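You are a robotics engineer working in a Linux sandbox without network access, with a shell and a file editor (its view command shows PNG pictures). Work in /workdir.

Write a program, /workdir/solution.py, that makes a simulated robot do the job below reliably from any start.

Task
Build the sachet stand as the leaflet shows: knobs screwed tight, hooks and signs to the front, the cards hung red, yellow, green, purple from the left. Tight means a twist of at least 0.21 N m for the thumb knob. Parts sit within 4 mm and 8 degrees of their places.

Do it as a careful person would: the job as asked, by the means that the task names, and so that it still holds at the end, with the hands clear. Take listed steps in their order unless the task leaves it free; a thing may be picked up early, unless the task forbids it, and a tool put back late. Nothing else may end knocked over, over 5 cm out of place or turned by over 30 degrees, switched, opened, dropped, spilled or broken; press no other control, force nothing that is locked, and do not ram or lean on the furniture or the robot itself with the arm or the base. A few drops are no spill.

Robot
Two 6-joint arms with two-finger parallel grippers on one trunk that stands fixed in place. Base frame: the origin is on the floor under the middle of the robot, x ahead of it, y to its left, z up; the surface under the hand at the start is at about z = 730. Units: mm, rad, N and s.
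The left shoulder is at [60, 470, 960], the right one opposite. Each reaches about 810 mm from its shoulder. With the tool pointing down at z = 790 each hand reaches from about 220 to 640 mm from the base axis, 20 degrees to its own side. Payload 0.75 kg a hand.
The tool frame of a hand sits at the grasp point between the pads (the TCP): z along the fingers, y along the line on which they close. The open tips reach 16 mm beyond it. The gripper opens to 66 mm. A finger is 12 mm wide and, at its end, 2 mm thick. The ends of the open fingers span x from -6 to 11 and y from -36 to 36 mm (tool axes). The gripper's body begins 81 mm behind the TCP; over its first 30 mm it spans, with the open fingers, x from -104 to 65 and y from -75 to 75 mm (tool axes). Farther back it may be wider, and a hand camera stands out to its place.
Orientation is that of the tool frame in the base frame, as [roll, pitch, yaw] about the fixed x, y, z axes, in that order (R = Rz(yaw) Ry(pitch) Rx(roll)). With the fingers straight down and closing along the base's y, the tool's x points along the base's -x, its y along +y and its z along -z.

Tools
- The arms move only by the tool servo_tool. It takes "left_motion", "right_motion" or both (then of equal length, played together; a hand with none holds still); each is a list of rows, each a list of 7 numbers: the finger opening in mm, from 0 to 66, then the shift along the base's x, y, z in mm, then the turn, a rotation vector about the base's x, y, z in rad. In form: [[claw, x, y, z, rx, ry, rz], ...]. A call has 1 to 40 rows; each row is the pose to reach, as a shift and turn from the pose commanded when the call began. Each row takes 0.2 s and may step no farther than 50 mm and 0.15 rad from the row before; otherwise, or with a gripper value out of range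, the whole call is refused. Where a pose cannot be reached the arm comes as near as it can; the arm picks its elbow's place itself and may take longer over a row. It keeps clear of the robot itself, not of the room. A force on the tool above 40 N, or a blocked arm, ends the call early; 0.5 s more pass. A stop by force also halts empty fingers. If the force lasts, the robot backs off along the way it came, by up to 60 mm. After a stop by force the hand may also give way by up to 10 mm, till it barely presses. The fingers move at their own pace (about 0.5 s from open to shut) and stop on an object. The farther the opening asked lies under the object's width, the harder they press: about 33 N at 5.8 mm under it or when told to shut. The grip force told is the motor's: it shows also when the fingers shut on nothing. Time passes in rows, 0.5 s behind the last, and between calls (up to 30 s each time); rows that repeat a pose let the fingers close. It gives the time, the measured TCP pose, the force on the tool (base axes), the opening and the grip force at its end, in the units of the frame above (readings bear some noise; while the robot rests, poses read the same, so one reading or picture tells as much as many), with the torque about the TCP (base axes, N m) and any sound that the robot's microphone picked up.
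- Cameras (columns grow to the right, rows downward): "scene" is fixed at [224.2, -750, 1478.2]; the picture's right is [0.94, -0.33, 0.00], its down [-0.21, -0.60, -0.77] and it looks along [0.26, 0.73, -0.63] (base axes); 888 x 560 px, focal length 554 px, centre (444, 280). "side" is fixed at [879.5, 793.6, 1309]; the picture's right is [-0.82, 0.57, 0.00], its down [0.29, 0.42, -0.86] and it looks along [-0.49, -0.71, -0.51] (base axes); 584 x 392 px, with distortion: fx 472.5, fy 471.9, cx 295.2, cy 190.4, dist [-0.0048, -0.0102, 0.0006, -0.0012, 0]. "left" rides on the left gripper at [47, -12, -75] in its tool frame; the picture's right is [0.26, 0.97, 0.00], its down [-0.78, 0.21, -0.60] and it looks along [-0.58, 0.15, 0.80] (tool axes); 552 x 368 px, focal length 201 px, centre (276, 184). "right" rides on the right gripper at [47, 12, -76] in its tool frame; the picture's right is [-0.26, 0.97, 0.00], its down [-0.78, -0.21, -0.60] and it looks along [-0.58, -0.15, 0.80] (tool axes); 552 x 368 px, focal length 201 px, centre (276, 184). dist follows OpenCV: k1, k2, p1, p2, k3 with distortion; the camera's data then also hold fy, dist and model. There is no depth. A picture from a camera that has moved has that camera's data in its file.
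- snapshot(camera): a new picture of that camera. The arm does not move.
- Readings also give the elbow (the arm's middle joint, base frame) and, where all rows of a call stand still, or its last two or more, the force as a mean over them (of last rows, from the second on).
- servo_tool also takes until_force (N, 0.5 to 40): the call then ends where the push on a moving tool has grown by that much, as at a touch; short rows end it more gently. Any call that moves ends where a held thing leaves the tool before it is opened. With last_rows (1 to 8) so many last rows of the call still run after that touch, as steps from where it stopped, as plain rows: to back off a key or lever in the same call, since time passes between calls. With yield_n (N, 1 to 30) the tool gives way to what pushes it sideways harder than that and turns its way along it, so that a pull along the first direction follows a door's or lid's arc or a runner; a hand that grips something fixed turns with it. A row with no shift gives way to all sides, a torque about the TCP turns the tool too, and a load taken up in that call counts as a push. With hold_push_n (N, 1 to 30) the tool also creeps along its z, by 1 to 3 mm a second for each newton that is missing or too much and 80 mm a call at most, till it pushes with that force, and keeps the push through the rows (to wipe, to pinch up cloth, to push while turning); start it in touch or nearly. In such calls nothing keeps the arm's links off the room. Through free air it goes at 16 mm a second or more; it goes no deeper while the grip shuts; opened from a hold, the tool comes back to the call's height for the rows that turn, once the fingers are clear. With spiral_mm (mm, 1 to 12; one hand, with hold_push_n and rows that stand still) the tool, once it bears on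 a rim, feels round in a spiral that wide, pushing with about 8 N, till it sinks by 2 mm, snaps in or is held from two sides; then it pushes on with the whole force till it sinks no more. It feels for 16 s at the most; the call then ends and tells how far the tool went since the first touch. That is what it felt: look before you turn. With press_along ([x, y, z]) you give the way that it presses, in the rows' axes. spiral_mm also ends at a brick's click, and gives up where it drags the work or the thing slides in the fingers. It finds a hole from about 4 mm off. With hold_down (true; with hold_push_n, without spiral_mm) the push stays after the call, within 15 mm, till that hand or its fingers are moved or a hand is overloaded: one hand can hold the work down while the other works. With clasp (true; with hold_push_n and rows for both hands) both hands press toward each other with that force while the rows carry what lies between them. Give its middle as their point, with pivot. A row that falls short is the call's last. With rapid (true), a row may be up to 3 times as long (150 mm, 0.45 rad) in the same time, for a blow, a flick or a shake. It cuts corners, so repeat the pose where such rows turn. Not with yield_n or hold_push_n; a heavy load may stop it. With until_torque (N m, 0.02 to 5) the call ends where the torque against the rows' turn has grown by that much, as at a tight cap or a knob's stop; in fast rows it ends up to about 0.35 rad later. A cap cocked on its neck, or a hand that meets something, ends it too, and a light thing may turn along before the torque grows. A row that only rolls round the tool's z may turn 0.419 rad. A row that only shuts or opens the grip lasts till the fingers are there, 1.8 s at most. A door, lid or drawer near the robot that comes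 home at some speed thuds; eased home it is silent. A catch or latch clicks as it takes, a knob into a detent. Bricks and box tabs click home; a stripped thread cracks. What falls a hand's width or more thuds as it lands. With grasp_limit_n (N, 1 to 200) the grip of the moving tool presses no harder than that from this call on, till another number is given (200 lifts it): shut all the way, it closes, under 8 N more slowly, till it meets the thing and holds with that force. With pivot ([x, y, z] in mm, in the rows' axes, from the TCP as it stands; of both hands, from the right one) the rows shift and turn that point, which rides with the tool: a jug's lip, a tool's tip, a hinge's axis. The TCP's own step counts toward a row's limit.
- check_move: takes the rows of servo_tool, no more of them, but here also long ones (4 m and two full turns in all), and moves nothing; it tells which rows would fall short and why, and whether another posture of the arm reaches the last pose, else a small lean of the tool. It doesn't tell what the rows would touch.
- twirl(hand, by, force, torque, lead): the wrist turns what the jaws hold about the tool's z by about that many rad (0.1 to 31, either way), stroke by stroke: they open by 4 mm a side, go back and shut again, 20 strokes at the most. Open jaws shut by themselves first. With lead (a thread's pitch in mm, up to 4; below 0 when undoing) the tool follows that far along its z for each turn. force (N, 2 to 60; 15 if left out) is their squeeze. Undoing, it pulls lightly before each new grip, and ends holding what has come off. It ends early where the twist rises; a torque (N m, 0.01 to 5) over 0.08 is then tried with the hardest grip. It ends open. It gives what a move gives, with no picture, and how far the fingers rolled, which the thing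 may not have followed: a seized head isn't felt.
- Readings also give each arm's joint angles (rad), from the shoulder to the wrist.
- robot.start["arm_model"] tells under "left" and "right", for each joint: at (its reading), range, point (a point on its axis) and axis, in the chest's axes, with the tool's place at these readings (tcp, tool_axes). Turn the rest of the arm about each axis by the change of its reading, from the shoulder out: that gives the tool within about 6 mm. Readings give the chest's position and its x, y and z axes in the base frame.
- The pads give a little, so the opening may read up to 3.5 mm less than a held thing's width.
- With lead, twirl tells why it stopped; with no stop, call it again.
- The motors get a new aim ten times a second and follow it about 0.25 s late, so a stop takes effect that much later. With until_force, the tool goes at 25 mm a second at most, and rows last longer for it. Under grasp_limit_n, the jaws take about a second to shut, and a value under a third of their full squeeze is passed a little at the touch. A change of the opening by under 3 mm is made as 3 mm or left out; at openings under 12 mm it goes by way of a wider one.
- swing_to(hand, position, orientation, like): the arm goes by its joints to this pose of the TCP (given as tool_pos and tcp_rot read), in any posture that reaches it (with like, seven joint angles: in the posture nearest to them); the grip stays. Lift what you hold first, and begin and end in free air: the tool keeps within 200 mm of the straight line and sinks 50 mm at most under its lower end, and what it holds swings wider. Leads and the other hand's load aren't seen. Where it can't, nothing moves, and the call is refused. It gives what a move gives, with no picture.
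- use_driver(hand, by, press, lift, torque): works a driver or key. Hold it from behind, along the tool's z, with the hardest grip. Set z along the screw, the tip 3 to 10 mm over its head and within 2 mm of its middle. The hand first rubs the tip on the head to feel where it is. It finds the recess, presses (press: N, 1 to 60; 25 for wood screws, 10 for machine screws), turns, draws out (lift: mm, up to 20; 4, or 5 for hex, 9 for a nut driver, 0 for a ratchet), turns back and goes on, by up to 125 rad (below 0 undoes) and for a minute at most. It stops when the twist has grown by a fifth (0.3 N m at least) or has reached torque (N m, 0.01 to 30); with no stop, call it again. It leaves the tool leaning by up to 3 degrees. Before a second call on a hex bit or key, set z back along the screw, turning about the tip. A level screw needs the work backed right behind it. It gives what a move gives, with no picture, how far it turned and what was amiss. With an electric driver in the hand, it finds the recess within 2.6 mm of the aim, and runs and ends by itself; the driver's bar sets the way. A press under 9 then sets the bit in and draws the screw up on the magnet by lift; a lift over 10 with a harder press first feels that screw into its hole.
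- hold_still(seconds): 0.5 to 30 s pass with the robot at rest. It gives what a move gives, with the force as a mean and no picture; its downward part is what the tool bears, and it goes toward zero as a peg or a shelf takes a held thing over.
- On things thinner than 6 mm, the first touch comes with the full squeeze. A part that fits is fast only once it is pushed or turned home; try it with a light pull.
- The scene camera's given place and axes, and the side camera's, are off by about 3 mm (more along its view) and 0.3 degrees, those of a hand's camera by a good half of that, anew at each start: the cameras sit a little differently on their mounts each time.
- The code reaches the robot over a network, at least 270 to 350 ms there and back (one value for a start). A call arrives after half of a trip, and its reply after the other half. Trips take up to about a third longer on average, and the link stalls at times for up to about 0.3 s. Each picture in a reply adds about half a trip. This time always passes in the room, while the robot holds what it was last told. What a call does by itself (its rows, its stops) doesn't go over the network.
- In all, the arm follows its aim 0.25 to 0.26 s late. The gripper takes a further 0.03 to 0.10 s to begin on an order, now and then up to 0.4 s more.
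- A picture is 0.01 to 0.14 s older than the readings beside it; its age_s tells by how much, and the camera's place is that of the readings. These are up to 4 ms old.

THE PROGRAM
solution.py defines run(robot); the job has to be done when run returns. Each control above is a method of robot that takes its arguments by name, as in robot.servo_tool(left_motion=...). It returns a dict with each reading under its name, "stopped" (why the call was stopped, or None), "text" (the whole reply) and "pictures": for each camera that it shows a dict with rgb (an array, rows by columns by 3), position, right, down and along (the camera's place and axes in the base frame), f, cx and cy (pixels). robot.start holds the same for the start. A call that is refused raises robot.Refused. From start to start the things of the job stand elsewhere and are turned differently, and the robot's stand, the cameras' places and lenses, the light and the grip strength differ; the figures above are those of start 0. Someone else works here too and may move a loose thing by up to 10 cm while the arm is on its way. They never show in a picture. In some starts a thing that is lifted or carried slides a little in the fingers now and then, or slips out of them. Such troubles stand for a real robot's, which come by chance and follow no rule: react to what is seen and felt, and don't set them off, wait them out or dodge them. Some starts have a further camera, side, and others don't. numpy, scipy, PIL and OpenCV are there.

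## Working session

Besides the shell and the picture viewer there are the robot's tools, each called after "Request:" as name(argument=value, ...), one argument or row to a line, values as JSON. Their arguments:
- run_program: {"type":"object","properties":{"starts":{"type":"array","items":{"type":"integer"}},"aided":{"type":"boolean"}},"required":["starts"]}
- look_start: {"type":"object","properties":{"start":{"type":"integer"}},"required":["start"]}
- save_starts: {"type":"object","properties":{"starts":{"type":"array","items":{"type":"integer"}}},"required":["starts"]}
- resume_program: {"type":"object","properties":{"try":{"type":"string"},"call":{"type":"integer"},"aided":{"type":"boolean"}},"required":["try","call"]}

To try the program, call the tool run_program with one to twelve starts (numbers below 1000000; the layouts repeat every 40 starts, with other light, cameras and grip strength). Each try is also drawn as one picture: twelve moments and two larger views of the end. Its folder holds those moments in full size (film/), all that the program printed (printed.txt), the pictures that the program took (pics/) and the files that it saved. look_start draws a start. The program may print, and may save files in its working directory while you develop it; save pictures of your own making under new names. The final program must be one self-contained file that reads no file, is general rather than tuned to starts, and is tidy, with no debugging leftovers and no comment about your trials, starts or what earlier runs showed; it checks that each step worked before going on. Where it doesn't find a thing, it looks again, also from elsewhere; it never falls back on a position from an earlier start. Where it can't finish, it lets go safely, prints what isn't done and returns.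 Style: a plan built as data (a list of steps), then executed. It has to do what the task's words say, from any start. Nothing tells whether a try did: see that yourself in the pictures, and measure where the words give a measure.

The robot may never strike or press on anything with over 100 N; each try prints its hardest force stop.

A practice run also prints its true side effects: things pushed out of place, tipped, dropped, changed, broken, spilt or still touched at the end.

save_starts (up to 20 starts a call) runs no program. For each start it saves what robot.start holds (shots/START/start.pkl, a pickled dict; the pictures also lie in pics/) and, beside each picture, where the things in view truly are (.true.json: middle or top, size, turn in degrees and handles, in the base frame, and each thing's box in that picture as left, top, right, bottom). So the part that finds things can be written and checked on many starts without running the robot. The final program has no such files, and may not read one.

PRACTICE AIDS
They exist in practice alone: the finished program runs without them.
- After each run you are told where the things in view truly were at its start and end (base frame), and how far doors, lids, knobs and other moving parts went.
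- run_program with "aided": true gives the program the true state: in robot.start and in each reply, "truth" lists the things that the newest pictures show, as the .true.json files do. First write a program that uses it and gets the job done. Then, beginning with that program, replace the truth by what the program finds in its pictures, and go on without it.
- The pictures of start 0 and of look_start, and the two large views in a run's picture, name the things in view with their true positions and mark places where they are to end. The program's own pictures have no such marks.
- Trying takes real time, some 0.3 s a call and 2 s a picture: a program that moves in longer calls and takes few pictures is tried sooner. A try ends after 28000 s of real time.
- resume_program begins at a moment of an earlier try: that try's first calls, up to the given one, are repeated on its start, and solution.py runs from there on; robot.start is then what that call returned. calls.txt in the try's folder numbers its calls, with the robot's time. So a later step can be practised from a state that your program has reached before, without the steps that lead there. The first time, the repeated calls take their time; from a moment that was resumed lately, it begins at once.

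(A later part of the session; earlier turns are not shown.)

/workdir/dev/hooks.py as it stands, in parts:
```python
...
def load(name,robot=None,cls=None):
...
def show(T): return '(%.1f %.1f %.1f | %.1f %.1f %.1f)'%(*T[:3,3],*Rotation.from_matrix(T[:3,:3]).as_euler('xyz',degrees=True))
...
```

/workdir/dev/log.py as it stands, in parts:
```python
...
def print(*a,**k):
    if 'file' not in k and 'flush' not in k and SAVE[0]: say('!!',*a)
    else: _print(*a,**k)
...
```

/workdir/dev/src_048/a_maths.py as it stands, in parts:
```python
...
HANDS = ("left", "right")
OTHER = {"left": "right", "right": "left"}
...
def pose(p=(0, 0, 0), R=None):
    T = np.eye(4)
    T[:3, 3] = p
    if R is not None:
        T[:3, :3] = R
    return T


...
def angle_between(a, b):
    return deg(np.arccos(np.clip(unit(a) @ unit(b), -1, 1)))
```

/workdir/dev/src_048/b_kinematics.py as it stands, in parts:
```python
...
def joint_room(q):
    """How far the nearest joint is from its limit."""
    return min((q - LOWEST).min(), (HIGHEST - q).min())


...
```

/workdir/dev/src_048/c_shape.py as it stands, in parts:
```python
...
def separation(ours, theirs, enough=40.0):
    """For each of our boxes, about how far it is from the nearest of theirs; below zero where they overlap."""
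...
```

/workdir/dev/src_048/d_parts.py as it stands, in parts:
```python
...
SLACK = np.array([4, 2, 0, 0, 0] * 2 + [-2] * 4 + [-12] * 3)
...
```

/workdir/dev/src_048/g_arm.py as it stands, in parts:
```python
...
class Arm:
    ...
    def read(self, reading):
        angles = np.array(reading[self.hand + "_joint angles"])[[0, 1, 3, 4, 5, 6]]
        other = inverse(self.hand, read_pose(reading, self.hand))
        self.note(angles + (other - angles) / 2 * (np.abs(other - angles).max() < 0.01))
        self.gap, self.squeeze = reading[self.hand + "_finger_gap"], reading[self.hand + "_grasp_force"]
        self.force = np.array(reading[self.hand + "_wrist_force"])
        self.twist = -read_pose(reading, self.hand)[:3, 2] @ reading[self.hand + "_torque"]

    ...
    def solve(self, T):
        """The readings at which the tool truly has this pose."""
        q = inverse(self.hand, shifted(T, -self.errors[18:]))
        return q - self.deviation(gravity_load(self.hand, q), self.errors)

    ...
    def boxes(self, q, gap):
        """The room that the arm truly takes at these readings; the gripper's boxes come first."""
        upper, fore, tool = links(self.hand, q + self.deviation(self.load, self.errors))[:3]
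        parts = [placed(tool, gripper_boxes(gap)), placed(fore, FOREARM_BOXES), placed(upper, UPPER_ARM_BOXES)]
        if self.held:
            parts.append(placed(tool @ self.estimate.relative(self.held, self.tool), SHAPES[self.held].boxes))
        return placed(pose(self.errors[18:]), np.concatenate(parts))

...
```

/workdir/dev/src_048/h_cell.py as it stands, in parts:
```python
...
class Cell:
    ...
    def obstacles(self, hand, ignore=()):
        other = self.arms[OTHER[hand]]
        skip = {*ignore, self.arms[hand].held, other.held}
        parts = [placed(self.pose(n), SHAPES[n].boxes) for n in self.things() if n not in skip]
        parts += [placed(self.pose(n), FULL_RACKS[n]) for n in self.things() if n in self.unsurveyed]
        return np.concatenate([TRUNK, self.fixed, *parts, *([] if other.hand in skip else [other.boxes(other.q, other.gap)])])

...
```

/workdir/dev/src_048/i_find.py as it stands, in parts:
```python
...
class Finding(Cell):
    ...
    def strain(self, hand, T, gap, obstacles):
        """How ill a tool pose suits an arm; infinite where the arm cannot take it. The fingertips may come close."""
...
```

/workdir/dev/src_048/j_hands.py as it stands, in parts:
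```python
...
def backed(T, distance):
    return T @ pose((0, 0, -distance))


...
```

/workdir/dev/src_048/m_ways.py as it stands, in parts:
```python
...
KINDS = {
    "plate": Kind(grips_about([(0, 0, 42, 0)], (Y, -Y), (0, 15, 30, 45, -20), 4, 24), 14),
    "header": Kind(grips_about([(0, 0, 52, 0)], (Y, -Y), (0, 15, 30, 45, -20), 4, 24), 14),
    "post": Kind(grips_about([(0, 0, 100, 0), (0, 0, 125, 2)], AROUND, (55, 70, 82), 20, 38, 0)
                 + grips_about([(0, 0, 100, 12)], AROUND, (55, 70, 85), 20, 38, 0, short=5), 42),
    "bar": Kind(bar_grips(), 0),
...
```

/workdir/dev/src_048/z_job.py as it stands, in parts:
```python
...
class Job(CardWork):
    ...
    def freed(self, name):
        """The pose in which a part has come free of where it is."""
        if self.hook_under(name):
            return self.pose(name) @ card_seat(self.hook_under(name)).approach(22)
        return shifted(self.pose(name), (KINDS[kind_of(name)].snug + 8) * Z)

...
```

View /workdir/runs/048_start84/film.png

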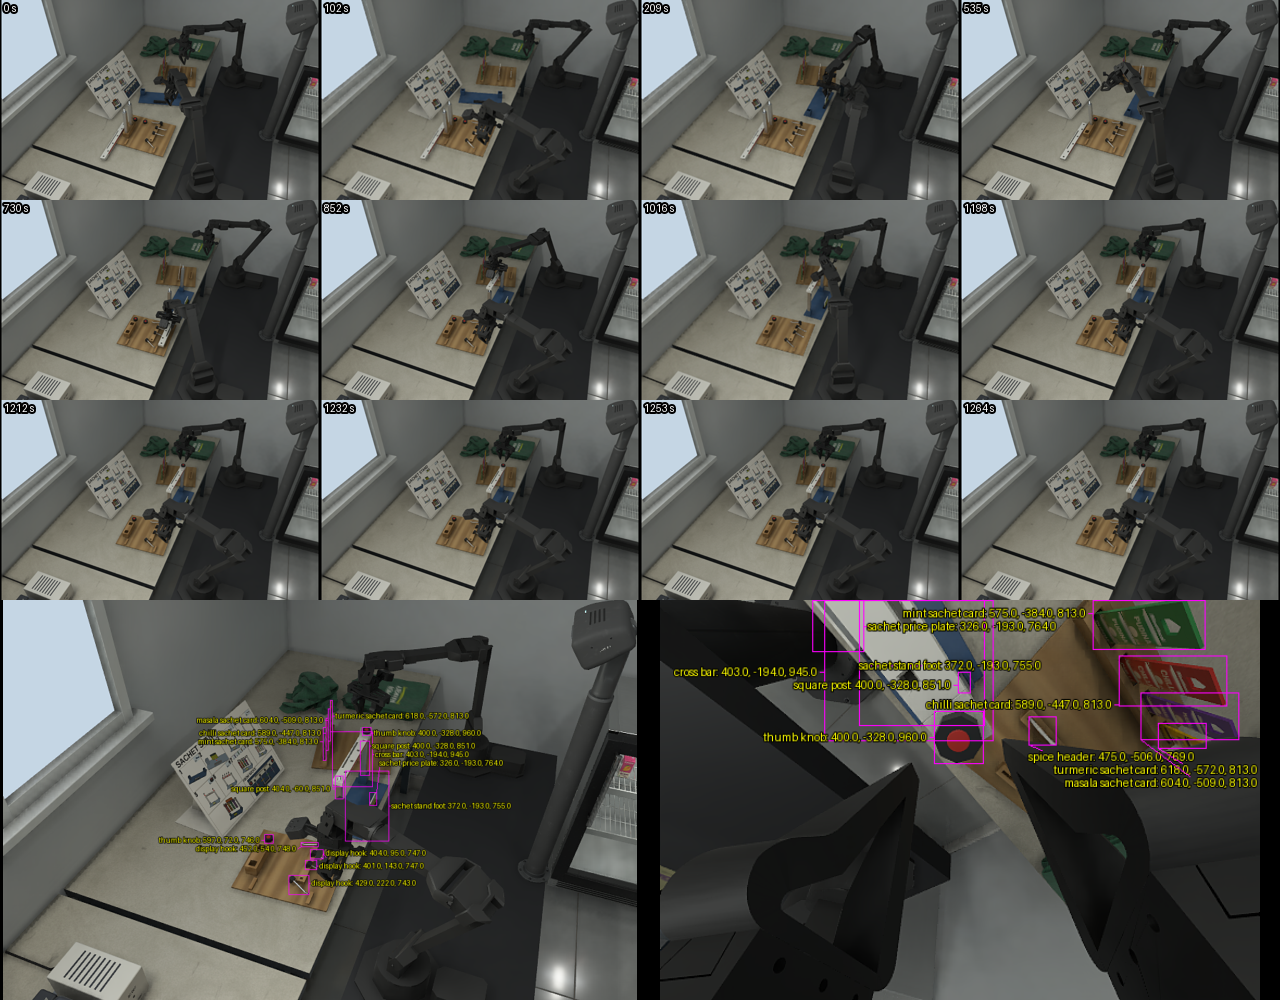

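```bash
cd /workdir/dev; cat > /tmp/k84.py <<'EOF'
exec(open('/workdir/dev/core.py').read())
c=load('/workdir/runs/048_start84/s09.pkl')
name='knob 2'; T=c.pose(name); print(show(T), c.estimate.frames[name].parent, show(c.pose('left tray')))
g=KINDS['knob'].grips
for hand in HANDS:
    arm=c.arms[hand]; ob=c.obstacles(hand,[name,OTHER[hand]])
    for i,grip in enumerate(g):
        q=arm.solve(T@grip.pose)
        if joint_room(q)>-0.2 and q[2]>0.1:
            room=separation(arm.boxes(q,46),ob); room[:len(SLACK)]+=SLACK
            F=c.freed(name)
            print(hand,i,int(angle_between(grip.pose[:3,2],-Z)),'jr %.2f q2 %.2f room %.1f (%d)'%(joint_room(q),q[2],room.min(),room.argmin()),[round(c.strain(hand,U,46,ob),1) for U in (T@grip.pose,backed(T@grip.pose,30),F@grip.pose)])
print(c.fixed[:,[0,4]].round())
EOF
python3 /tmp/k84.py; cat dryall.py | head -50; cat ../src/d_parts.py | sed -n 1,127p
```

```text
(598.5 71.7 738.1 | -0.1 -0.1 25.4) left tray (589.0 172.2 730.1 | 0.1 -0.0 -87.6)
left 5 22 jr -0.19 q2 0.18 room 4.1 (5) [inf, inf, inf]
left 6 38 jr 0.12 q2 0.91 room -7.5 (8) [inf, np.float64(2.9), inf]
left 12 22 jr -0.07 q2 0.42 room 1.8 (7) [inf, np.float64(23.3), inf]
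left 13 38 jr 0.16 q2 1.01 room -4.1 (8) [inf, np.float64(0.9), inf]
left 30 32 jr 0.08 q2 0.80 room -1.0 (3) [inf, np.float64(6.8), np.float64(15.2)]
left 31 45 jr 0.15 q2 1.05 room -11.2 (3) [inf, inf, inf]
left 32 58 jr 0.14 q2 1.17 room -25.7 (12) [inf, inf, inf]
left 36 18 jr -0.19 q2 0.17 room -1.7 (2) [inf, inf, inf]
left 37 32 jr 0.13 q2 0.90 room -2.2 (2) [inf, np.float64(2.5), inf]
left 38 45 jr 0.20 q2 1.15 room -7.0 (12) [inf, inf, inf]
left 39 58 jr 0.19 q2 1.29 room -25.7 (12) [inf, inf, inf]
[[[  675.     0.   700.]
  [  525.  1500.    30.]]

 [[  955.  -174.   875.]
  [  245.   280.   145.]]

 [[ 1020.     0.  1115.]
  [  180.  1500.   385.]]

 [[  748. -1117.   830.]
  [  452.   383.   100.]]

 [[  748.  1025.   915.]
  [  452.   475.   185.]]]
exec(open('/workdir/dev/dry.py').read())
import sys,time
WIT='-w' in sys.argv; VERB[0]='-vv' in sys.argv
class D2(Dry):
    def verify(s,*a): return []
    def inspect(s): pass
    def urge(s,hand,path,*a): s.follow(hand,path if s.arms[hand].held else path[:-1])
    def watch(s,*a,**k): return []
    def hang(s,hand,seat):
        s.travel(hand,s.on_wire(hand,seat.on,WIRE[2,1]-28)); s.call_witness(hand,seat); s.slide(hand,s.on_wire(hand,seat.on,HANG_Y,1.5))
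    def roll_call(s,*a): pass
    def snap(s,camera): return s.picture(camera,s.robot.start['pictures'][camera])
    def call_witness(s,hand,seat):
        if WIT: t=time.time(); Dry.call_witness(s,hand,seat); s.note.append('w%.1f'%(time.time()-t) if s.witness else 'NOW')
    def settle(s,*a,**k): return 0
    def fingers(s,hand,opening,**k):
        a=s.arms[hand]; a.opening=opening; a.gap=opening if opening else (KINDS[kind_of(s.errand.name)].grips[s.errand.grip].width if s.errand else 31); return a.gap
    def insert(s,hand,seat):
        s.travel(hand,s.tool_for(hand,seat.frame(s.estimate)@seat.approach(20))); s.call_witness(hand,seat); s.slide(hand,s.tool_for(hand,seat.frame(s.estimate)))
    lay_bar=insert
    def lift(s,hand,snug,beyond=12): s.slide(hand,shifted(s.arms[hand].true_pose(),max(snug-3.5,0.1)*Z)); Dry.lift(s,hand,3.5*(snug>0),beyond)
    def screw(s,name):
        h=s.straddle(name); s.slide(h,backed(s.arms[h].true_pose(),45)); s.note.append('screw'+h[0].upper())
    def pick_up(s,names,goals,relays):
        Dry.pick_up(s,names,goals,relays); e=s.errand; g=KINDS[kind_of(e.name)].grips[s.shunned[-1][2]].pose
        s.note.append('%s%s%d%s(%.0f)'%(short(e.name)[:3],e.hand[0].upper(),angle_between(g[:3,2],-Z),'*'*(KINDS[kind_of(e.name)].grips[s.shunned[-1][2]].cost>9)+'^'*(e.seat.on=='left tray'),min(s.costs))); s.costs=[]
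    def way_for(s,*a,**k):
        r=Dry.way_for(s,*a,**k); s.costs.append(r[0]); return r
def true_loose(c):
    E=c.estimate; L=c.pose('left tray')
    for k in ('plate','header'): pass
def go(n,first=3):
    c=dry(n,D2); c.note=[]; c.costs=[]; t=time.time(); fails=[]
    for st_ in PLAN[first:-2]:
        try: st_.action(c,*st_.arguments)
        except Trouble as e:
            fails.append(f'{st_.title}: {e}'); 
            er=c.errand; c.errand=None
            for h,a in c.arms.items():
                if a.held: c.release(h,None)
                a.q=a.solve(leaning((260,-400*SIDE[h],1060)))
            if st_.action==Job.fit_bar:
                c.estimate.put('bar','foot',pose((0,30,208)),np.zeros(6)); c.fitted['bar']='bar'
            elif st_.action not in (Job.fit_sign,Job.fit_card,Job.tighten): break
        if st_.action==Job.bring_foot: c.note.append('foot(%.0f,%.0f,%.0f)'%(*c.foot_state()[:2],deg(c.foot_state()[2])))
    print(n,'%.0fs'%(time.time()-t),' '.join(c.note) if '-v' in sys.argv else c.note[0],'FAIL' if fails else '',fails or '',flush=True); return c
if __name__=='__main__':
    for n in [int(a) for a in sys.argv[1:] if a.isdigit()]: go(n)


# ---------------------------------------------------------------- the things of the job; each one's front faces its own -y

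UPRIGHT = pose(R=Rx(np.pi / 2))
SOCKETS = [(-135, 30), (135, 30)]
PLATE_TOP, SOCKET_TOP, HOLDER_TOP, HOLDER_Y = 6.0, 50.0, 18.5, -47.0
POST_LENGTH, STUD_TOP, BAR_THICKNESS = 200.0, 226.0, 14.0
HOOK_HOLES, HOOK_Y, SLOT_Y = (-93, -31, 31, 93), -7.0, 10.0
WIRE = np.array([[0, -7, 10], [0, -54, 10.3], [0, -68.5, 15.5]])
CARD_HOLE = np.array([[-8, 122], [8, 122], [8, 132.3], [0, 140.6], [-8, 132.3]])
COLOURS = ("red", "yellow", "green", "purple")


def lattice(xs, ys, zs):
    return np.array([(x, y, z) for x in xs for y in ys for z in zs], float)


def foot_shape():
    shape = Shape().box((0, 0, PLATE_TOP / 2), (304, 124, PLATE_TOP), "blue")
    shape.paint(lattice((-135, -70, 70, 135), (-45, -5), [PLATE_TOP]), Z, "blue").paint(lattice((-60, 0, 60), [45], [PLATE_TOP]), Z, "blue")
    shape.paint(lattice((-30, 0, 30), [HOLDER_Y], [HOLDER_TOP]), Z, "dark")
    for x, y in SOCKETS:
        shape.prism(rectangle(x, y, 31, 31), PLATE_TOP, SOCKET_TOP, "blue", skip="b", weight=0.5)
        shape.loop(rectangle(x, y, 21, 21), SOCKET_TOP, "any", inside=False, weight=0.5)
    shape.prism(rectangle(0, HOLDER_Y, 89, 18), PLATE_TOP, HOLDER_TOP, "dark")
    return shape.loop(rectangle(0, HOLDER_Y, 71, 5), HOLDER_TOP, "dark", weight=0.4)


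def bar_shape():
    shape = Shape().box((0, 0, BAR_THICKNESS / 2), (298, 34, BAR_THICKNESS), "any")
    shape.paint(lattice((-114, -62, 0, 62, 114), [-5], [BAR_THICKNESS]), Z, "white").paint(lattice((-112, 112), [9], [BAR_THICKNESS]), Z, "white")
    shape.paint(lattice((-90, -30, 30, 90), [-17], [7]), -Y, "red")
    for x, _ in SOCKETS:
        shape.loop(ring(x, 0, 4.6), BAR_THICKNESS, "white", inside=False)
    for x in HOOK_HOLES:
        shape.loop(rectangle(x, HOOK_Y, 8.3, 8.3), BAR_THICKNESS, "white", inside=False)
    shape.loop(rectangle(0, SLOT_Y, 150.8, 4.6), BAR_THICKNESS, "white", inside=False)
    return shape.loop(rectangle(0, 7, 220, 6), 17, "red", UPRIGHT)


def post_shape():
    shape = Shape().box((0, 0, POST_LENGTH / 2), (20, 20, POST_LENGTH), "any")
    for side in (X, Y, -X, -Y):
        shape.paint(lattice([0], [0], (20, 60, 100, 140, 180)) + 10 * side, side, "steel")
    return shape.rod((0, 0, POST_LENGTH), (0, 0, STUD_TOP), 4).loop(ring(0, 0, 3.8, 10), STUD_TOP, "any")


def hook_shape():
    shape = Shape().box((0, 0, 9), (14, 14, 18), "dark").box((0, 0, -6), (7, 7, 12), "any", weight=0.5)
    shape.rod(WIRE[0], WIRE[1], 2).rod(WIRE[1], WIRE[2], 2).paint(np.linspace((0, -16, 10), WIRE[1], 5), 0 * Z, "steel")
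    shape.paint(lattice((-3, 3), (-3, 3), [18]), Z, "dark")
    for side in (X, Y, -X):
        shape.paint(lattice([0], [0], (5, 13)) + 7 * side, side, "dark")
    return shape.edge(WIRE[2] - 1.5 * X, WIRE[2] + 1.5 * X, 9 * Y, 9 * Y, "any")


def knob_shape():
    shape = Shape().prism(ring(0, 0, 15, 8, np.pi / 8), 4.5, 16, "dark").prism(ring(0, 0, 8, 8), 0, 4.5, None)
    shape.paint(np.c_[ring(0, 0, 3, 4), [16] * 4], Z, "red").paint(np.c_[ring(0, 0, 11, 6), [16] * 6], Z, "dark")
    return shape.loop(ring(0, 0, 7), 16, "red")


def card_shape(colour):
    shape = Shape().box((0, 0, 75), (42, 1.5, 150), colour)
    for side in (Y, -Y):
        shape.paint(lattice((-14, 14), [0], (45, 75, 105, 120, 140)) + 0.75 * side, side, colour)
        shape.loop(CARD_HOLE, 0.75 * side[1], colour, UPRIGHT, inside=False)
    return shape


def sign_shape(width, height):
    return Shape().box((0, 0, height / 2), (width, 4, height), "any")


def tray_shape(middle, racks):
    shape = Shape().box((*middle, 4), (260, 300, 8), "wood")
    shape.paint(lattice((-115, -40, 40, 115), (-135, -60, 60, 135), [8]) + (*middle, 0), Z, "wood")
    for x, y, width, depth, top in racks:
        shape.prism(rectangle(x, y, width, depth), 8, top, "wood", skip="b", weight=0.35)
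    return shape


TRAYS = ("left tray", "right tray")
FULL_RACKS = {"left tray": boxes_from([((-50, 50), (-15, 15), (0, 236))]), "right tray": boxes_from([((-120, 120), (120, 130), (0, 160))])}
SHAPES = {
    "edge": Shape().edge(-450 * Y, 450 * Y, 50 * X, 50 * X, "any"),
    "foot": foot_shape(), "bar": bar_shape(), "plate": sign_shape(70, 52), "header": sign_shape(150, 62),
    "left tray": tray_shape((15, -110), [(0, 0, 108.5, 38, 43), (44, -155, 174, 26, 22)]),
    "right tray": tray_shape((0, 20), [(0, 125, 253, 27, 38), (0, 0, 169, 22, 22), (0, -90, 88.5, 22, 22)]),
    **{f"post {i}": post_shape() for i in (1, 2)}, **{f"knob {i}": knob_shape() for i in (1, 2)},
    **{f"hook {i}": hook_shape() for i in (1, 2, 3, 4)}, **{f"{c} card": card_shape(c) for c in COLOURS}}


# ---------------------------------------------------------------- the room that an arm takes

FINGER = [((-3, 9), (0, 3), (2, 16)), ((-9, 12), (0, 8), (-16, 2)), ((-16, 17), (1, 15), (-36, -16)),
          ((-23, 31), (3, 24), (-62, -36)), ((-22, 22), (3, 25), (-80, -62))]
PADS = boxes_from([((-3, 9), (-8, 8), (-6, 16))])
FINGER_OUTLINES = [
    [(-3, 0, 16), (10, 0, 16), (-3, 3, 16), (10, 3, 16), (-24, 4, -56), (-24, 22, -56), (19, 4, -40), (20, 20, -40),
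     (21, 24, -62), (21, 4, -62)],
    [(x, y, z) for x, z in [(18, -40), (27, -46), (31, -52), (31.5, -57), (28, -61), (20, -62)] for y in (4, 23)],
    [(x, y, z) for x in (-22, 21.5) for y in (4, 25) for z in (-58, -78)]]
FINGER_EDGES = [((9.7, 2.2, 12.8), (17.7, 16.6, -24.9), (-8, -2, -2)), ((8, -0.4, 15), (-1, -0.6, 14.4), (0, 2, -10)),
                ((-2, -0.1, 9.4), (-18.9, 4.3, -39.6), (8, 3, 0))]
GRIPPER_BODY = boxes_from([((-22, 22), (-75, 75), (-102, -80)), ((20, 66), (-25, 25), (-102, -73)),
                           ((-105, -20), (-24, 24), (-138, -98)), ((-45, 38), (-32, 32), (-225, -102))])
UPPER_ARM_BOXES = boxes_from([((-30, 30), (-40, 40), (0, 300)), ((-30, 90), (-40, 40), (270, 335))])
FOREARM_BOXES = boxes_from([((-30, 30), (-35, 35), (0, 300))])
SLACK = np.array([4, 2, 0, 0, 0] * 2 + [-2] * 4 + [-12] * 3)
TRUNK_FRONT = 178.0
BEAM = Shape().prism(rectangle(TRUNK_FRONT - 219, 0, 438, 1220), 780, 834, None)
TRUNK = boxes_from([((-260, TRUNK_FRONT + 6), (-610, 610), (774, 840)), ((-240, -170), (-35, 35), (834, 1700))])


def gripper_boxes(gap):
    fingers = [(x, [s * (gap / 2 + v) for v in y], z) for s in (-1, 1) for x, y, z in FINGER]
    return np.concatenate([boxes_from(fingers), GRIPPER_BODY])


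def fingers_shape(gap):
    shape = Shape()
    for mirror in ([1, -1, 1], [1, 1, 1]):
        for a, b, face in np.array(FINGER_EDGES):
            shape.edge((a + gap / 2 * Y) * mirror, (b + gap / 2 * Y) * mirror, face * mirror, face * mirror, "dark")
    return shape
```

```bash
cd /workdir; ./H 48 84 268 335 "zzz" 175 | grep -av "look [a-z]* z[0-9.]* bar:[0-9/]* (" | head -70
```

```text
[268 619] way bar 215.6 [('left', 192, 34, 'left tray', -222)]
[271 637] look left z4.1 bar:95/394 LT:86/222 h1:45/111 (0.1s)
[271 637] verify bar 6.8 moved 0.6 -0.2 -0.4 est [640. 273. 741.] y-89 t13 d[-2.2 -2.7 -4.1] y-89 t0
[273 640] look left z1.3 bar:79/601 LT:94/195 h1:3/10 (0.2s)
[277 649] took bar (638.7 302.8 752.3 | 179.7 -34.1 -88.7) gap 33.5 sq 33 F [30. -3. 0.]
[278 651] lifted (636.6 304.0 769.6 | 178.7 -33.6 -88.1) gap 33.5 sq 33 F [24. -1. -6.]
[281 651] look left z0.0 (0.0s)
[281 651] look scene z0.0 (0.0s)
[281 651] look side z0.0 (0.0s)
[281 651] held bar in tool 18.9 -0.4 25.7 | ev 3.4 y-88 t1 d[-3.8 -2.9 -3.4] y-88 t1 | ref d[-2.5 1.1 -0. ] y-91 t0
[285 659] look left z0.0 (0.0s)
[285 659] look scene z0.0 (0.0s)
[285 659] look side z0.7 h1:75/12 h2:93/19 (0.0s)
[285 659] held bar in tool 18.9 -0.3 25.7 | ev 4.6 y-151 t0 d[-3.3 -3.6 -0.4] y-151 t1 | ref d[-2.4 1.1 -0. ] y-91 t0
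[290 670] look left z0.0 (0.0s)
[290 670] verify bar 8.1 moved -2.2 -0.2 -0.4 est [413. 389. 737.] y-151 t2 d[-3. -3.3 0.5] y-150 t0
[290 670] seated bar 1.4 -0.7 -0.4 est [413. 389. 737.] y-151 t1 d[-3.4 -3.3 0.5] y-150 t0
[290 670] way bar 45.2 [('left', 0, 0, 'left tray', 83), ('right', 22, 24, 'foot', 0)]
[293 696] look left z1.4 bar:98/372 h1:100/6 (0.0s)
[293 696] verify bar 7.4 moved -0.1 0.2 -0.2 est [413. 390. 736.] y-151 t2 d[-3.3 -3.6 0.7] y-150 t0
[300 710] took bar (411.6 388.1 748.0 | 177.7 -0.6 29.4) gap 33.5 sq 33 F [1. 1. 2.]
[301 712] lifted (413.1 387.5 771.6 | 177.4 -0.9 29.3) gap 33.5 sq 32 F [ 7. -1. -2.]
[304 712] look left z0.0 (0.0s)
[304 712] look scene z0.0 (0.0s)
[304 712] look side z0.0 (0.0s)
[304 712] held bar in tool 2.3 0.1 11.4 | ev 6.9 y-151 t2 d[-3.6 -3.3 0.9] y-151 t1 | ref d[-2.4 1. -0. ] y-91 t0
[309 729] look left z2.0 LT:74/157 h3:34/25 h4:88/192 (0.1s)
[309 729] look scene z2.1 LT:83/203 p2:85/20 h1:85/32 h2:64/23 h3:16/9 h4:100/10 k1:79/23 k2:85/23 (0.1s)
[309 729] look side z1.1 LT:81/107 p2:91/45 h3:61/13 h4:75/22 k1:62/23 k2:39/15 (0.1s)
[309 729] held bar in tool 2.6 -0.1 12.3 | ev 4.5 y91 t0 d[-3.9 -2.6 1.3] y91 t1 | ref d[-3. 0.1 -0. ] y-91 t0
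[314 740] look left z2.2 h1:78/14 h2:12/28 h3:19/52 h4:86/157 k1:68/19 (0.1s)
[314 740] verify bar 6.0 moved -6.6 -2.6 -2.5 est [353. 79. 742.] y93 t3 d[-1.9 -3. 6.5] y93 t13
[314 740] seated bar -0.8 6.4 -2.3 est [353. 81. 743.] y93 t4 d[-2. -4.8 6.3] y93 t13
[314 740] way bar 9.8 [('right', 26, 24, 'foot', 0)]
[317 755] look right z3.9 bar:89/431 LT:88/152 p2:96/28 h3:33/135 h4:69/59 k1:93/68 (0.2s)
[317 755] verify bar 6.7 moved 0.1 -0.4 -0.7 est [353. 80. 742.] y93 t3 d[-2.2 -4.4 7. ] y93 t13
[319 758] look right z2.1 bar:76/487 LT:89/162 h3:33/180 (0.2s)
[323 767] took bar (352.0 76.8 753.2 | 176.5 -25.4 93.9) gap 33.7 sq 33 F [-4. -7. -1.]
[324 769] lifted (351.6 74.5 773.3 | 176.7 -24.9 93.6) gap 33.7 sq 33 F [ 4. 6. -3.]
[327 769] look right z0.0 (0.0s)
[327 769] look scene z0.0 (0.0s)
[327 769] look side z0.0 (0.0s)
[327 769] held bar in tool -0.6 -0.5 7.7 | ev 4.6 y93 t3 d[-4.1 -4.9 2.5] y93 t7 | ref d[-2.7 0.2 -0. ] y-91 t0
[332 788] look right z0.6 foot:83/70 plate:100/16 (0.0s)
[332 788] look scene z1.3 foot:91/54 plate:100/9 p1:96/25 p2:87/18 (0.1s)
[332 788] look side z1.2 foot:93/194 plate:85/20 p1:96/104 p2:85/84 (0.1s)
[332 788] SHIFTED bar -0.0 0.0 -10.0
[332 788] held bar in tool -3.9 -0.2 9.5 | ev 5.6 y-92 t2 d[-1.4 -1.7 -0.7] y-92 t1 | ref d[-2.3 1.2 -0. ] y-91 t0
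[335 795] look right z0.6 foot:89/76 plate:100/22 (0.1s)
[335 795] held bar in tool -4.0 -0.1 9.8 | ev 5.4 y-90 t2 d[-1.7 -2. 0.1] y-91 t1 | ref d[-2.4 1.2 -0. ] y-91 t0
```

```bash
cd /workdir; grep -a "h[23]:" runs/048_start84/log.txt | awk '{o=$1" "$4; for(i=5;i<=NF;i++) if ($i ~ /^h[1-4]:/) o=o" "$i; print o}' | head -60 | paste - - | column -t -s$'\t' | cut -c1-200; cat O; ./H 48 84 16 30 | cut -c1-170
```

```text
#!/usr/bin/env python3
# O run start scale cols call[:cam] ... -> v/a.png (last overlay of that call, or nearest earlier)
import sys,glob,os
sys.path.insert(0,'/workdir'); from mont import mont
run,start,scale,cols=sys.argv[1:5]; d='/workdir/runs/%03d_start%s/o/'%(int(run),start); fs=sorted(glob.glob(d+'[0-9]*.jpg')); out=[]
for a in sys.argv[5:]:
    n,_,cam=a.partition(':'); c=[f for f in fs if int(os.path.basename(f)[:4])<=int(n) and cam in os.path.basename(f)]
    last=os.path.basename(c[-1])[:4]; c=[f for f in c if os.path.basename(f)[:4]==last]; out.append(c[0] if not os.environ.get('X') else c[-1])
if os.path.exists('/workdir/v/a.png'): os.remove('/workdir/v/a.png')
mont(out,'/workdir/v/a.png',int(cols),float(scale),1.0)
[16 49] decide foot True 1 [ 5.8 -0. 4. 3.1 2.5]
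[16 49] == 1 find the parts on the right tray rss 281
[19 54] decide plate True 1 [ 1.4 1.6 -0. 1.6 0.8 1.2]
[19 54] decide header True 1 [ 3.2 2.2 -0. 2.3 1.2 -0. ]
[19 54] decide red card True 4 [ 3.3 -0. -0. 1.9 1.7 0. ] [-1.3]
[19 54] decide yellow card True 4 [ 2.3 -0. -0. 1.3 1.7 -0.1] [-2.9]
[19 54] decide green card True 4 [ 2.2 -0. -0. 1.1 1.4 -0. ] [-0.9 -0. -0. -1.6]
[19 54] decide purple card True 4 [ 2.7 -0. -0. 2. 1.6 0.3] [-1.5]
[19 54] == 2 find the parts on the left tray rss 287
[25 74] decide post 1 True 1 [ 1.7 1.5 -0. -0. 1.1 1. ]
[25 74] decide post 2 True 1 [-0. -0. -0. -0. 1.3 1.5]
[25 74] decide hook 1 False 1 [-3.6]
[25 74] decide hook 2 True 1 [ 1.6 2.8 -0. 0.4 0.5 1.2]
[25 74] decide hook 3 True 1 [ 1.6 2.7 -0. 1. 0.8 1.2]
[25 74] decide hook 4 False 1 [-2.6]
[25 74] decide knob 1 True 6 [ 0.8 1.3 2.4 -0. 0.1 0.6] [ 0.3 1.1 2.3 -0. -0.1 0.6]
[25 74] decide knob 2 False 1 [ 2.5 -0. -0. -0. -0.4 0.5]
[27 84] decide knob 2 True 3 [ 2.5 -0. 2.6 -0. -0.3 0.5] [ 2.5 2.5 -0. -0. -0.4 0.5]
[27 84] decide bar True 12 [ 2.2 1.4 7.1 -0. 0.3 3.1] [ 0.2 1.2 6.6 -0. -0.8 1.2]
[27 84] decide hook 1 False 1 [-3.5]
[27 84] decide hook 1 True 12 [ 2.9 1.9 2.3 -0. -0. 1.1] [ 2.3 2.2 2.4 -0. -0.2 1.2]
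[27 84] decide hook 4 False 1 [-0. -2.4]
[27 84] decide hook 4 True 12 [ 2.9 0. 2.1 -0. 0.3 1. ] [ 2.4 0. 2.3 -0. 0.3 1.2]
[27 84] == 3 bring the foot within reach rss 290
[28 84] foot (516.1 -198.4 730.0 | -0.0 0.0 -165.6) [(15, 4), (12, 16)]bash: column: command not found
```

```bash
cd /workdir; grep -a "h[23]:" runs/048_start84/log.txt | awk '{o=$1" "$4; for(i=5;i<=NF;i++) if ($i ~ /^h[1-4]:/) o=o" "$i; print o}' | head -64 | paste - - | cut -c1-200
```

```text
[27 view h2:85/87 h3:80/35	[69 right h1:74/31 h2:95/38 h3:94/44 h4:74/65
[113 left h2:83/56 h3:81/53 h4:76/58	[115 left h2:84/60 h3:81/55 h4:79/64
[134 left h2:84/50 h3:85/47	[138 side h1:57/10 h2:94/22 h3:86/23 h4:81/31
[142 left h1:73/76 h2:80/41	[183 left h3:55/41 h4:83/60
[183 right h3:90/35 h4:82/51	[187 right h2:66/43 h3:76/34 h4:62/29
[189 right h2:61/40 h3:70/33 h4:71/21	[224 left h2:86/37 h3:75/29 h4:60/48
[227 scene h1:96/32 h2:100/28 h3:98/22	[228 side h1:54/11 h2:93/19 h3:95/23 h4:60/32
[230 view h1:83/7 h2:100/28 h3:100/27 h4:93/30	[234 left h3:85/57 h4:89/63
[236 left h3:85/64 h4:91/66	[267 left h3:48/76 h4:88/54
[267 right h3:91/24 h4:80/52	[285 side h1:75/12 h2:93/19
[309 left h3:34/25 h4:88/192	[309 scene h1:85/32 h2:64/23 h3:16/9 h4:100/10
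[309 side h3:61/13 h4:75/22	[314 left h1:78/14 h2:12/28 h3:19/52 h4:86/157
[317 right h3:33/135 h4:69/59	[319 right h3:33/180
[383 left h2:24/66 h3:28/101 h4:76/73	[385 left h2:14/38 h3:29/88 h4:83/81
[393 scene h2:39/29 h3:38/30 h4:74/36	[393 side h2:22/19 h3:39/21 h4:52/20
[523 scene h1:90/32 h2:5/9 h3:17/6	[524 side h1:65/27 h2:34/26 h3:33/23 h4:57/21
[528 scene h1:90/32 h2:10/9 h3:14/7	[529 side h1:73/27 h2:47/26 h3:37/21 h4:51/20
[533 scene h1:93/32 h2:10/9 h3:14/7	[534 side h1:72/27 h2:48/26 h3:36/21 h4:57/20
[538 scene h1:93/32 h2:10/9 h3:28/7	[539 side h1:72/27 h2:52/26 h3:50/22 h4:60/20
[543 scene h1:92/32 h2:10/9 h3:29/7	[544 side h1:76/27 h2:41/26 h3:41/22 h4:51/20
[548 scene h1:92/32 h2:24/12 h3:9/7	[549 side h1:73/27 h2:55/26 h3:48/22 h4:50/20
[553 scene h1:93/32 h2:23/12 h3:15/7	[554 side h1:82/27 h2:50/26 h3:51/23 h4:63/20
[558 scene h1:92/32 h2:26/11 h3:14/7	[559 side h1:72/27 h2:49/26 h3:35/23 h4:51/20
```

```bash
cd /workdir; ./O 48 84 1.2 2 309:left 314:left 317:right 383:left; sed -n 301,310p runs/048_start84/calls.txt
```

```text
301 711.7 s servo_tool
302 712.2 s snapshot
303 713.0 s snapshot
304 713.7 s snapshot
305 724.4 s servo_tool
306 729.2 s servo_tool
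307 729.6 s snapshot
308 730.4 s snapshot
309 731.1 s snapshot
310 734.5 s servo_tool
```

View /workdir/v/a.png

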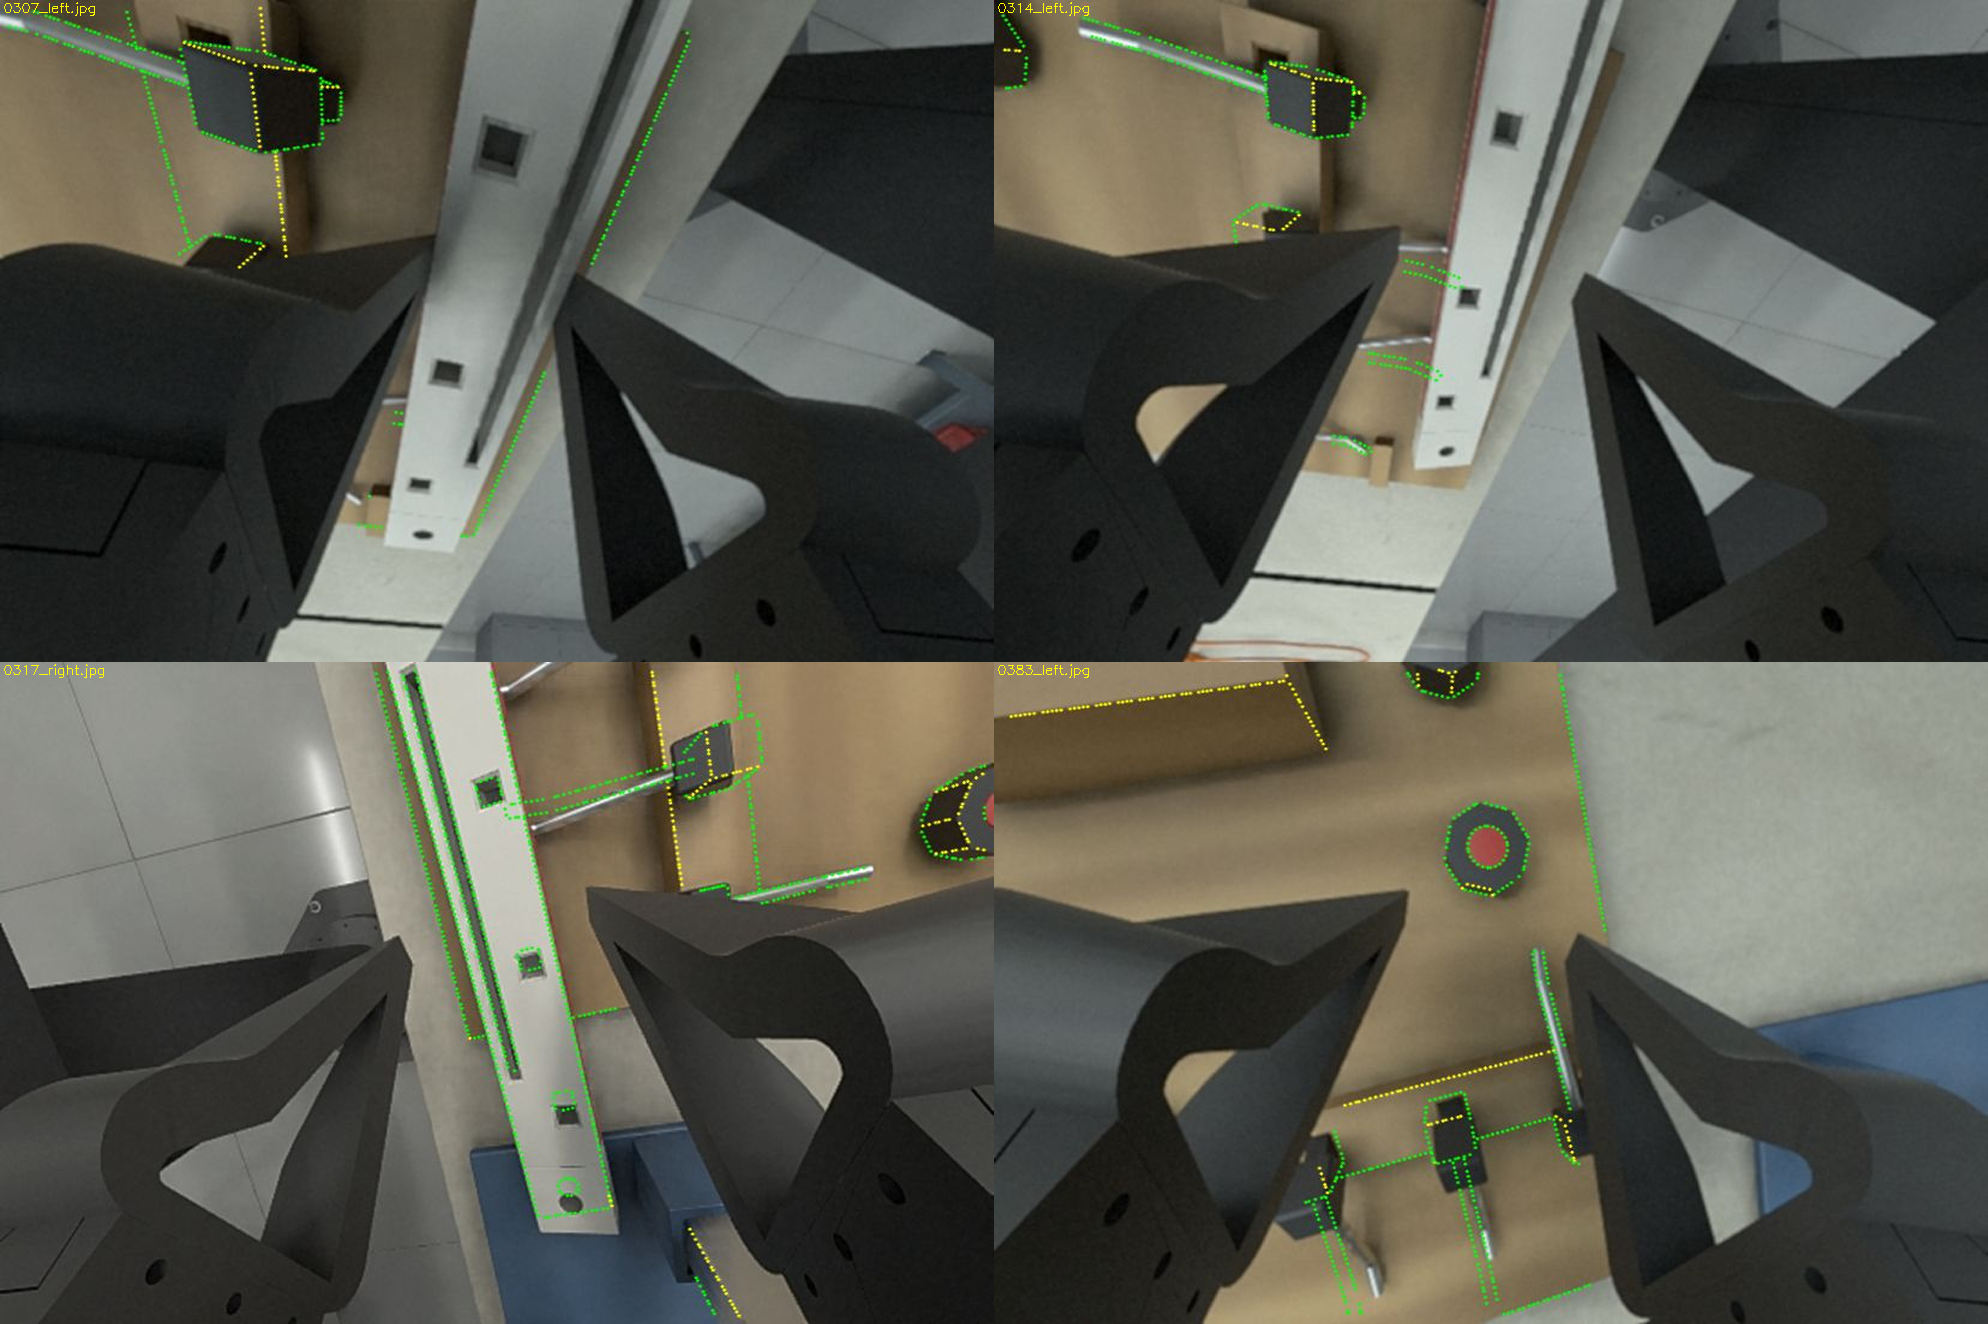

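```bash
cd /workdir; ./H 48 75 625 700 "look" 150 | head -60; echo; ./H 48 78 520 640 "look" 170
```

```text
[626 1375] hover [-0.6 0.2 4.9 | -0.4 0.0 -0.3] sd 1.0 1.0 1.0 Fz -3
[627 1381] feel_in [-1.3 -0.0 -3.6 | -0.5 0.3 -0.1] sd 1.2 1.1 1.3 Fz 12
[628 1388] push_home [-0.6 -0.7 -4.0 | -0.4 0.2 -0.1] sd 1.3 1.2 1.4 Fz 16
[631 1389] held knob 2 in tool -0.2 -0.0 10.0 | ev 5.3 y-2 t1 d[ 1.1 2. -1.7] y65 t0 | ref d[ 1.9 2.2 -0. ] y-93 t0
[631 1389] home True -0.4 -0.5 2.1 tilt 0.9
[635 1400] verify knob 2 6.6 moved -0.3 -0.2 2.1 est [415. 71. 969.] y-2 t1 d[ 1.1 1.7 -1.7] y65 t0
[635 1400] seated knob 2 -0.3 -0.1 1.9 est [415. 71. 969.] y-3 t1 d[ 1. 1.7 -1.6] y65 t0
[635 1400] == 11 screw the left knob tight rss 541
[639 1426] verify knob 2 2.9 moved -0.7 0.1 -0.2 est [414. 71. 968.] y-3 t1 d[ 1.7 1.5 -1.5] y65 t0
[646 1440] !! screw the left knob tight: the fingers did not close on the knob 2
[655 1452] verify knob 2 2.9 moved -0.1 0.6 -0.1 est [414. 72. 969.] y-3 t0 d[ 1.6 2. -1.5] y65 t0
[663 1470] roll 270 q6 -134 twist 0.08
[665 1476] roll -270 q6 135 twist -0.04
[668 1482] roll 270 q6 -134 twist 0.09
[670 1488] roll -270 q6 136 twist -0.05
[673 1495] roll 270 q6 -133 twist 0.03
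[675 1500] roll -270 q6 136 twist -0.03
[678 1507] roll 270 q6 -134 twist 0.09
[680 1514] roll -270 q6 136 twist -0.03
[683 1520] roll 270 q6 -134 twist 0.07
[685 1525] roll -270 q6 136 twist -0.05
[688 1532] roll 270 q6 -133 twist 0.09
[690 1537] roll -270 q6 136 twist -0.06
[693 1544] roll 270 q6 -134 twist 0.08
[695 1550] roll -270 q6 135 twist -0.03
[698 1555] roll 101 q6 36 twist 0.05
[699 1556] roll 15 q6 21 twist 0.06
[700 1557] roll 15 q6 6 twist 0.09

[523 1146] held knob 2 in tool -2.7 0.3 10.0 | ev 4.6 y-1 t0 d[ 1.8 3.4 -0.9] y-114 t2 | ref d[1.9 3.1 0.3] y-90 t0
[523 1146] hover [0.6 1.0 4.8 | -0.5 0.1 0.7] sd 0.2 0.3 0.2 Fz -3
[524 1155] feel_in [-0.9 1.6 -4.8 | -0.3 0.9 0.9] sd 0.8 0.6 1.0 Fz 11
[525 1158] push_home [-2.2 0.0 -5.0 | -0.3 0.6 0.2] sd 0.9 0.7 1.1 Fz 12
[528 1160] held knob 2 in tool -1.2 0.2 9.4 | ev 5.5 y-1 t1 d[ 0.7 3.4 -0.5] y-116 t0 | ref d[1.2 3. 0.3] y-90 t0
[528 1160] home True -1.1 -0.2 1.4 tilt 0.8
[532 1166] verify knob 2 5.8 moved 0.0 0.0 1.5 est [399. 46. 968.] y-4 t0 d[ 0.6 3. -0.6] y-116 t0
[532 1166] seated knob 2 -0.0 0.0 1.5 est [399. 46. 968.] y-4 t0 d[ 0.6 2.9 -0.7] y-116 t0
[532 1166] == 11 screw the left knob tight rss 474
[536 1180] verify knob 2 3.5 moved -0.7 0.4 -0.1 est [399. 46. 968.] y-4 t0 d[ 1.2 2.6 -0.6] y-116 t0
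[544 1197] roll 270 q6 -132 twist 0.09
[546 1202] roll -270 q6 137 twist -0.03
[548 1205] !! screw the left knob tight: the fingers did not close on the knob 2
[557 1217] verify knob 2 3.6 moved -0.2 0.8 -0.1 est [398. 47. 967.] y-2 t0 d[ 2. 2.5 -1.1] y-25 t0
[564 1233] roll 270 q6 -130 twist 0.06
[566 1238] roll -270 q6 139 twist -0.04
[569 1244] <servo_tool> row 7 (left hand): the torque grew by the amount asked
[569 1244] roll 270 q6 14 twist -0.16
[570 1246] roll 15 q6 1 twist 0.34
[571 1248] roll 8 q6 -7 twist 0.32
[572 1249] roll -1 q6 -7 twist 0.04
[576 1260] roll -175 q6 168 twist -0.10
[578 1270] roll 270 q6 -102 twist 0.01
[580 1280] roll -269 q6 167 twist -0.07
[581 1283] !! screw the left knob tight: the knob 2 has caught askew
[582 1284] !! screw the left knob tight: the left arm cannot go straight there
[588 1299] <servo_tool> left hand out of reach, approached as far as the arm can: row 1 (row 1: the arm is stretched; short by 29.0 mm and 0.017 rad)
[588 1299] !! screw the left knob tight: the left arm was stopped: it fell short
[596 1310] SHIFTED knob 2 0.0 0.0 0.0
[596 1310] verify knob 2 3.1 moved 0.6 -0.2 0.2 est [397. 46. 967.] y-2 t1 d[ 2.8 1.8 -0. ] y164 t0
[605 1350] roll 270 q6 -128 twist 0.12
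[607 1355] roll -270 q6 141 twist -0.03
[610 1361] roll 270 q6 -128 twist 0.04
[612 1366] roll -270 q6 141 twist -0.04
[615 1373] roll 270 q6 -128 twist 0.10
[617 1378] roll -270 q6 141 twist -0.03
[620 1384] roll 270 q6 -128 twist 0.09
[622 1390] roll -270 q6 141 twist -0.02
[625 1396] roll 270 q6 -128 twist 0.05
[627 1401] roll -270 q6 141 twist -0.02
[630 1407] roll 270 q6 -128 twist 0.07
[632 1413] roll -270 q6 141 twist -0.05
[635 1419] roll 270 q6 -128 twist 0.10
[637 1424] roll -270 q6 141 twist -0.03
[640 1429] roll 100 q6 42 twist 0.04
```

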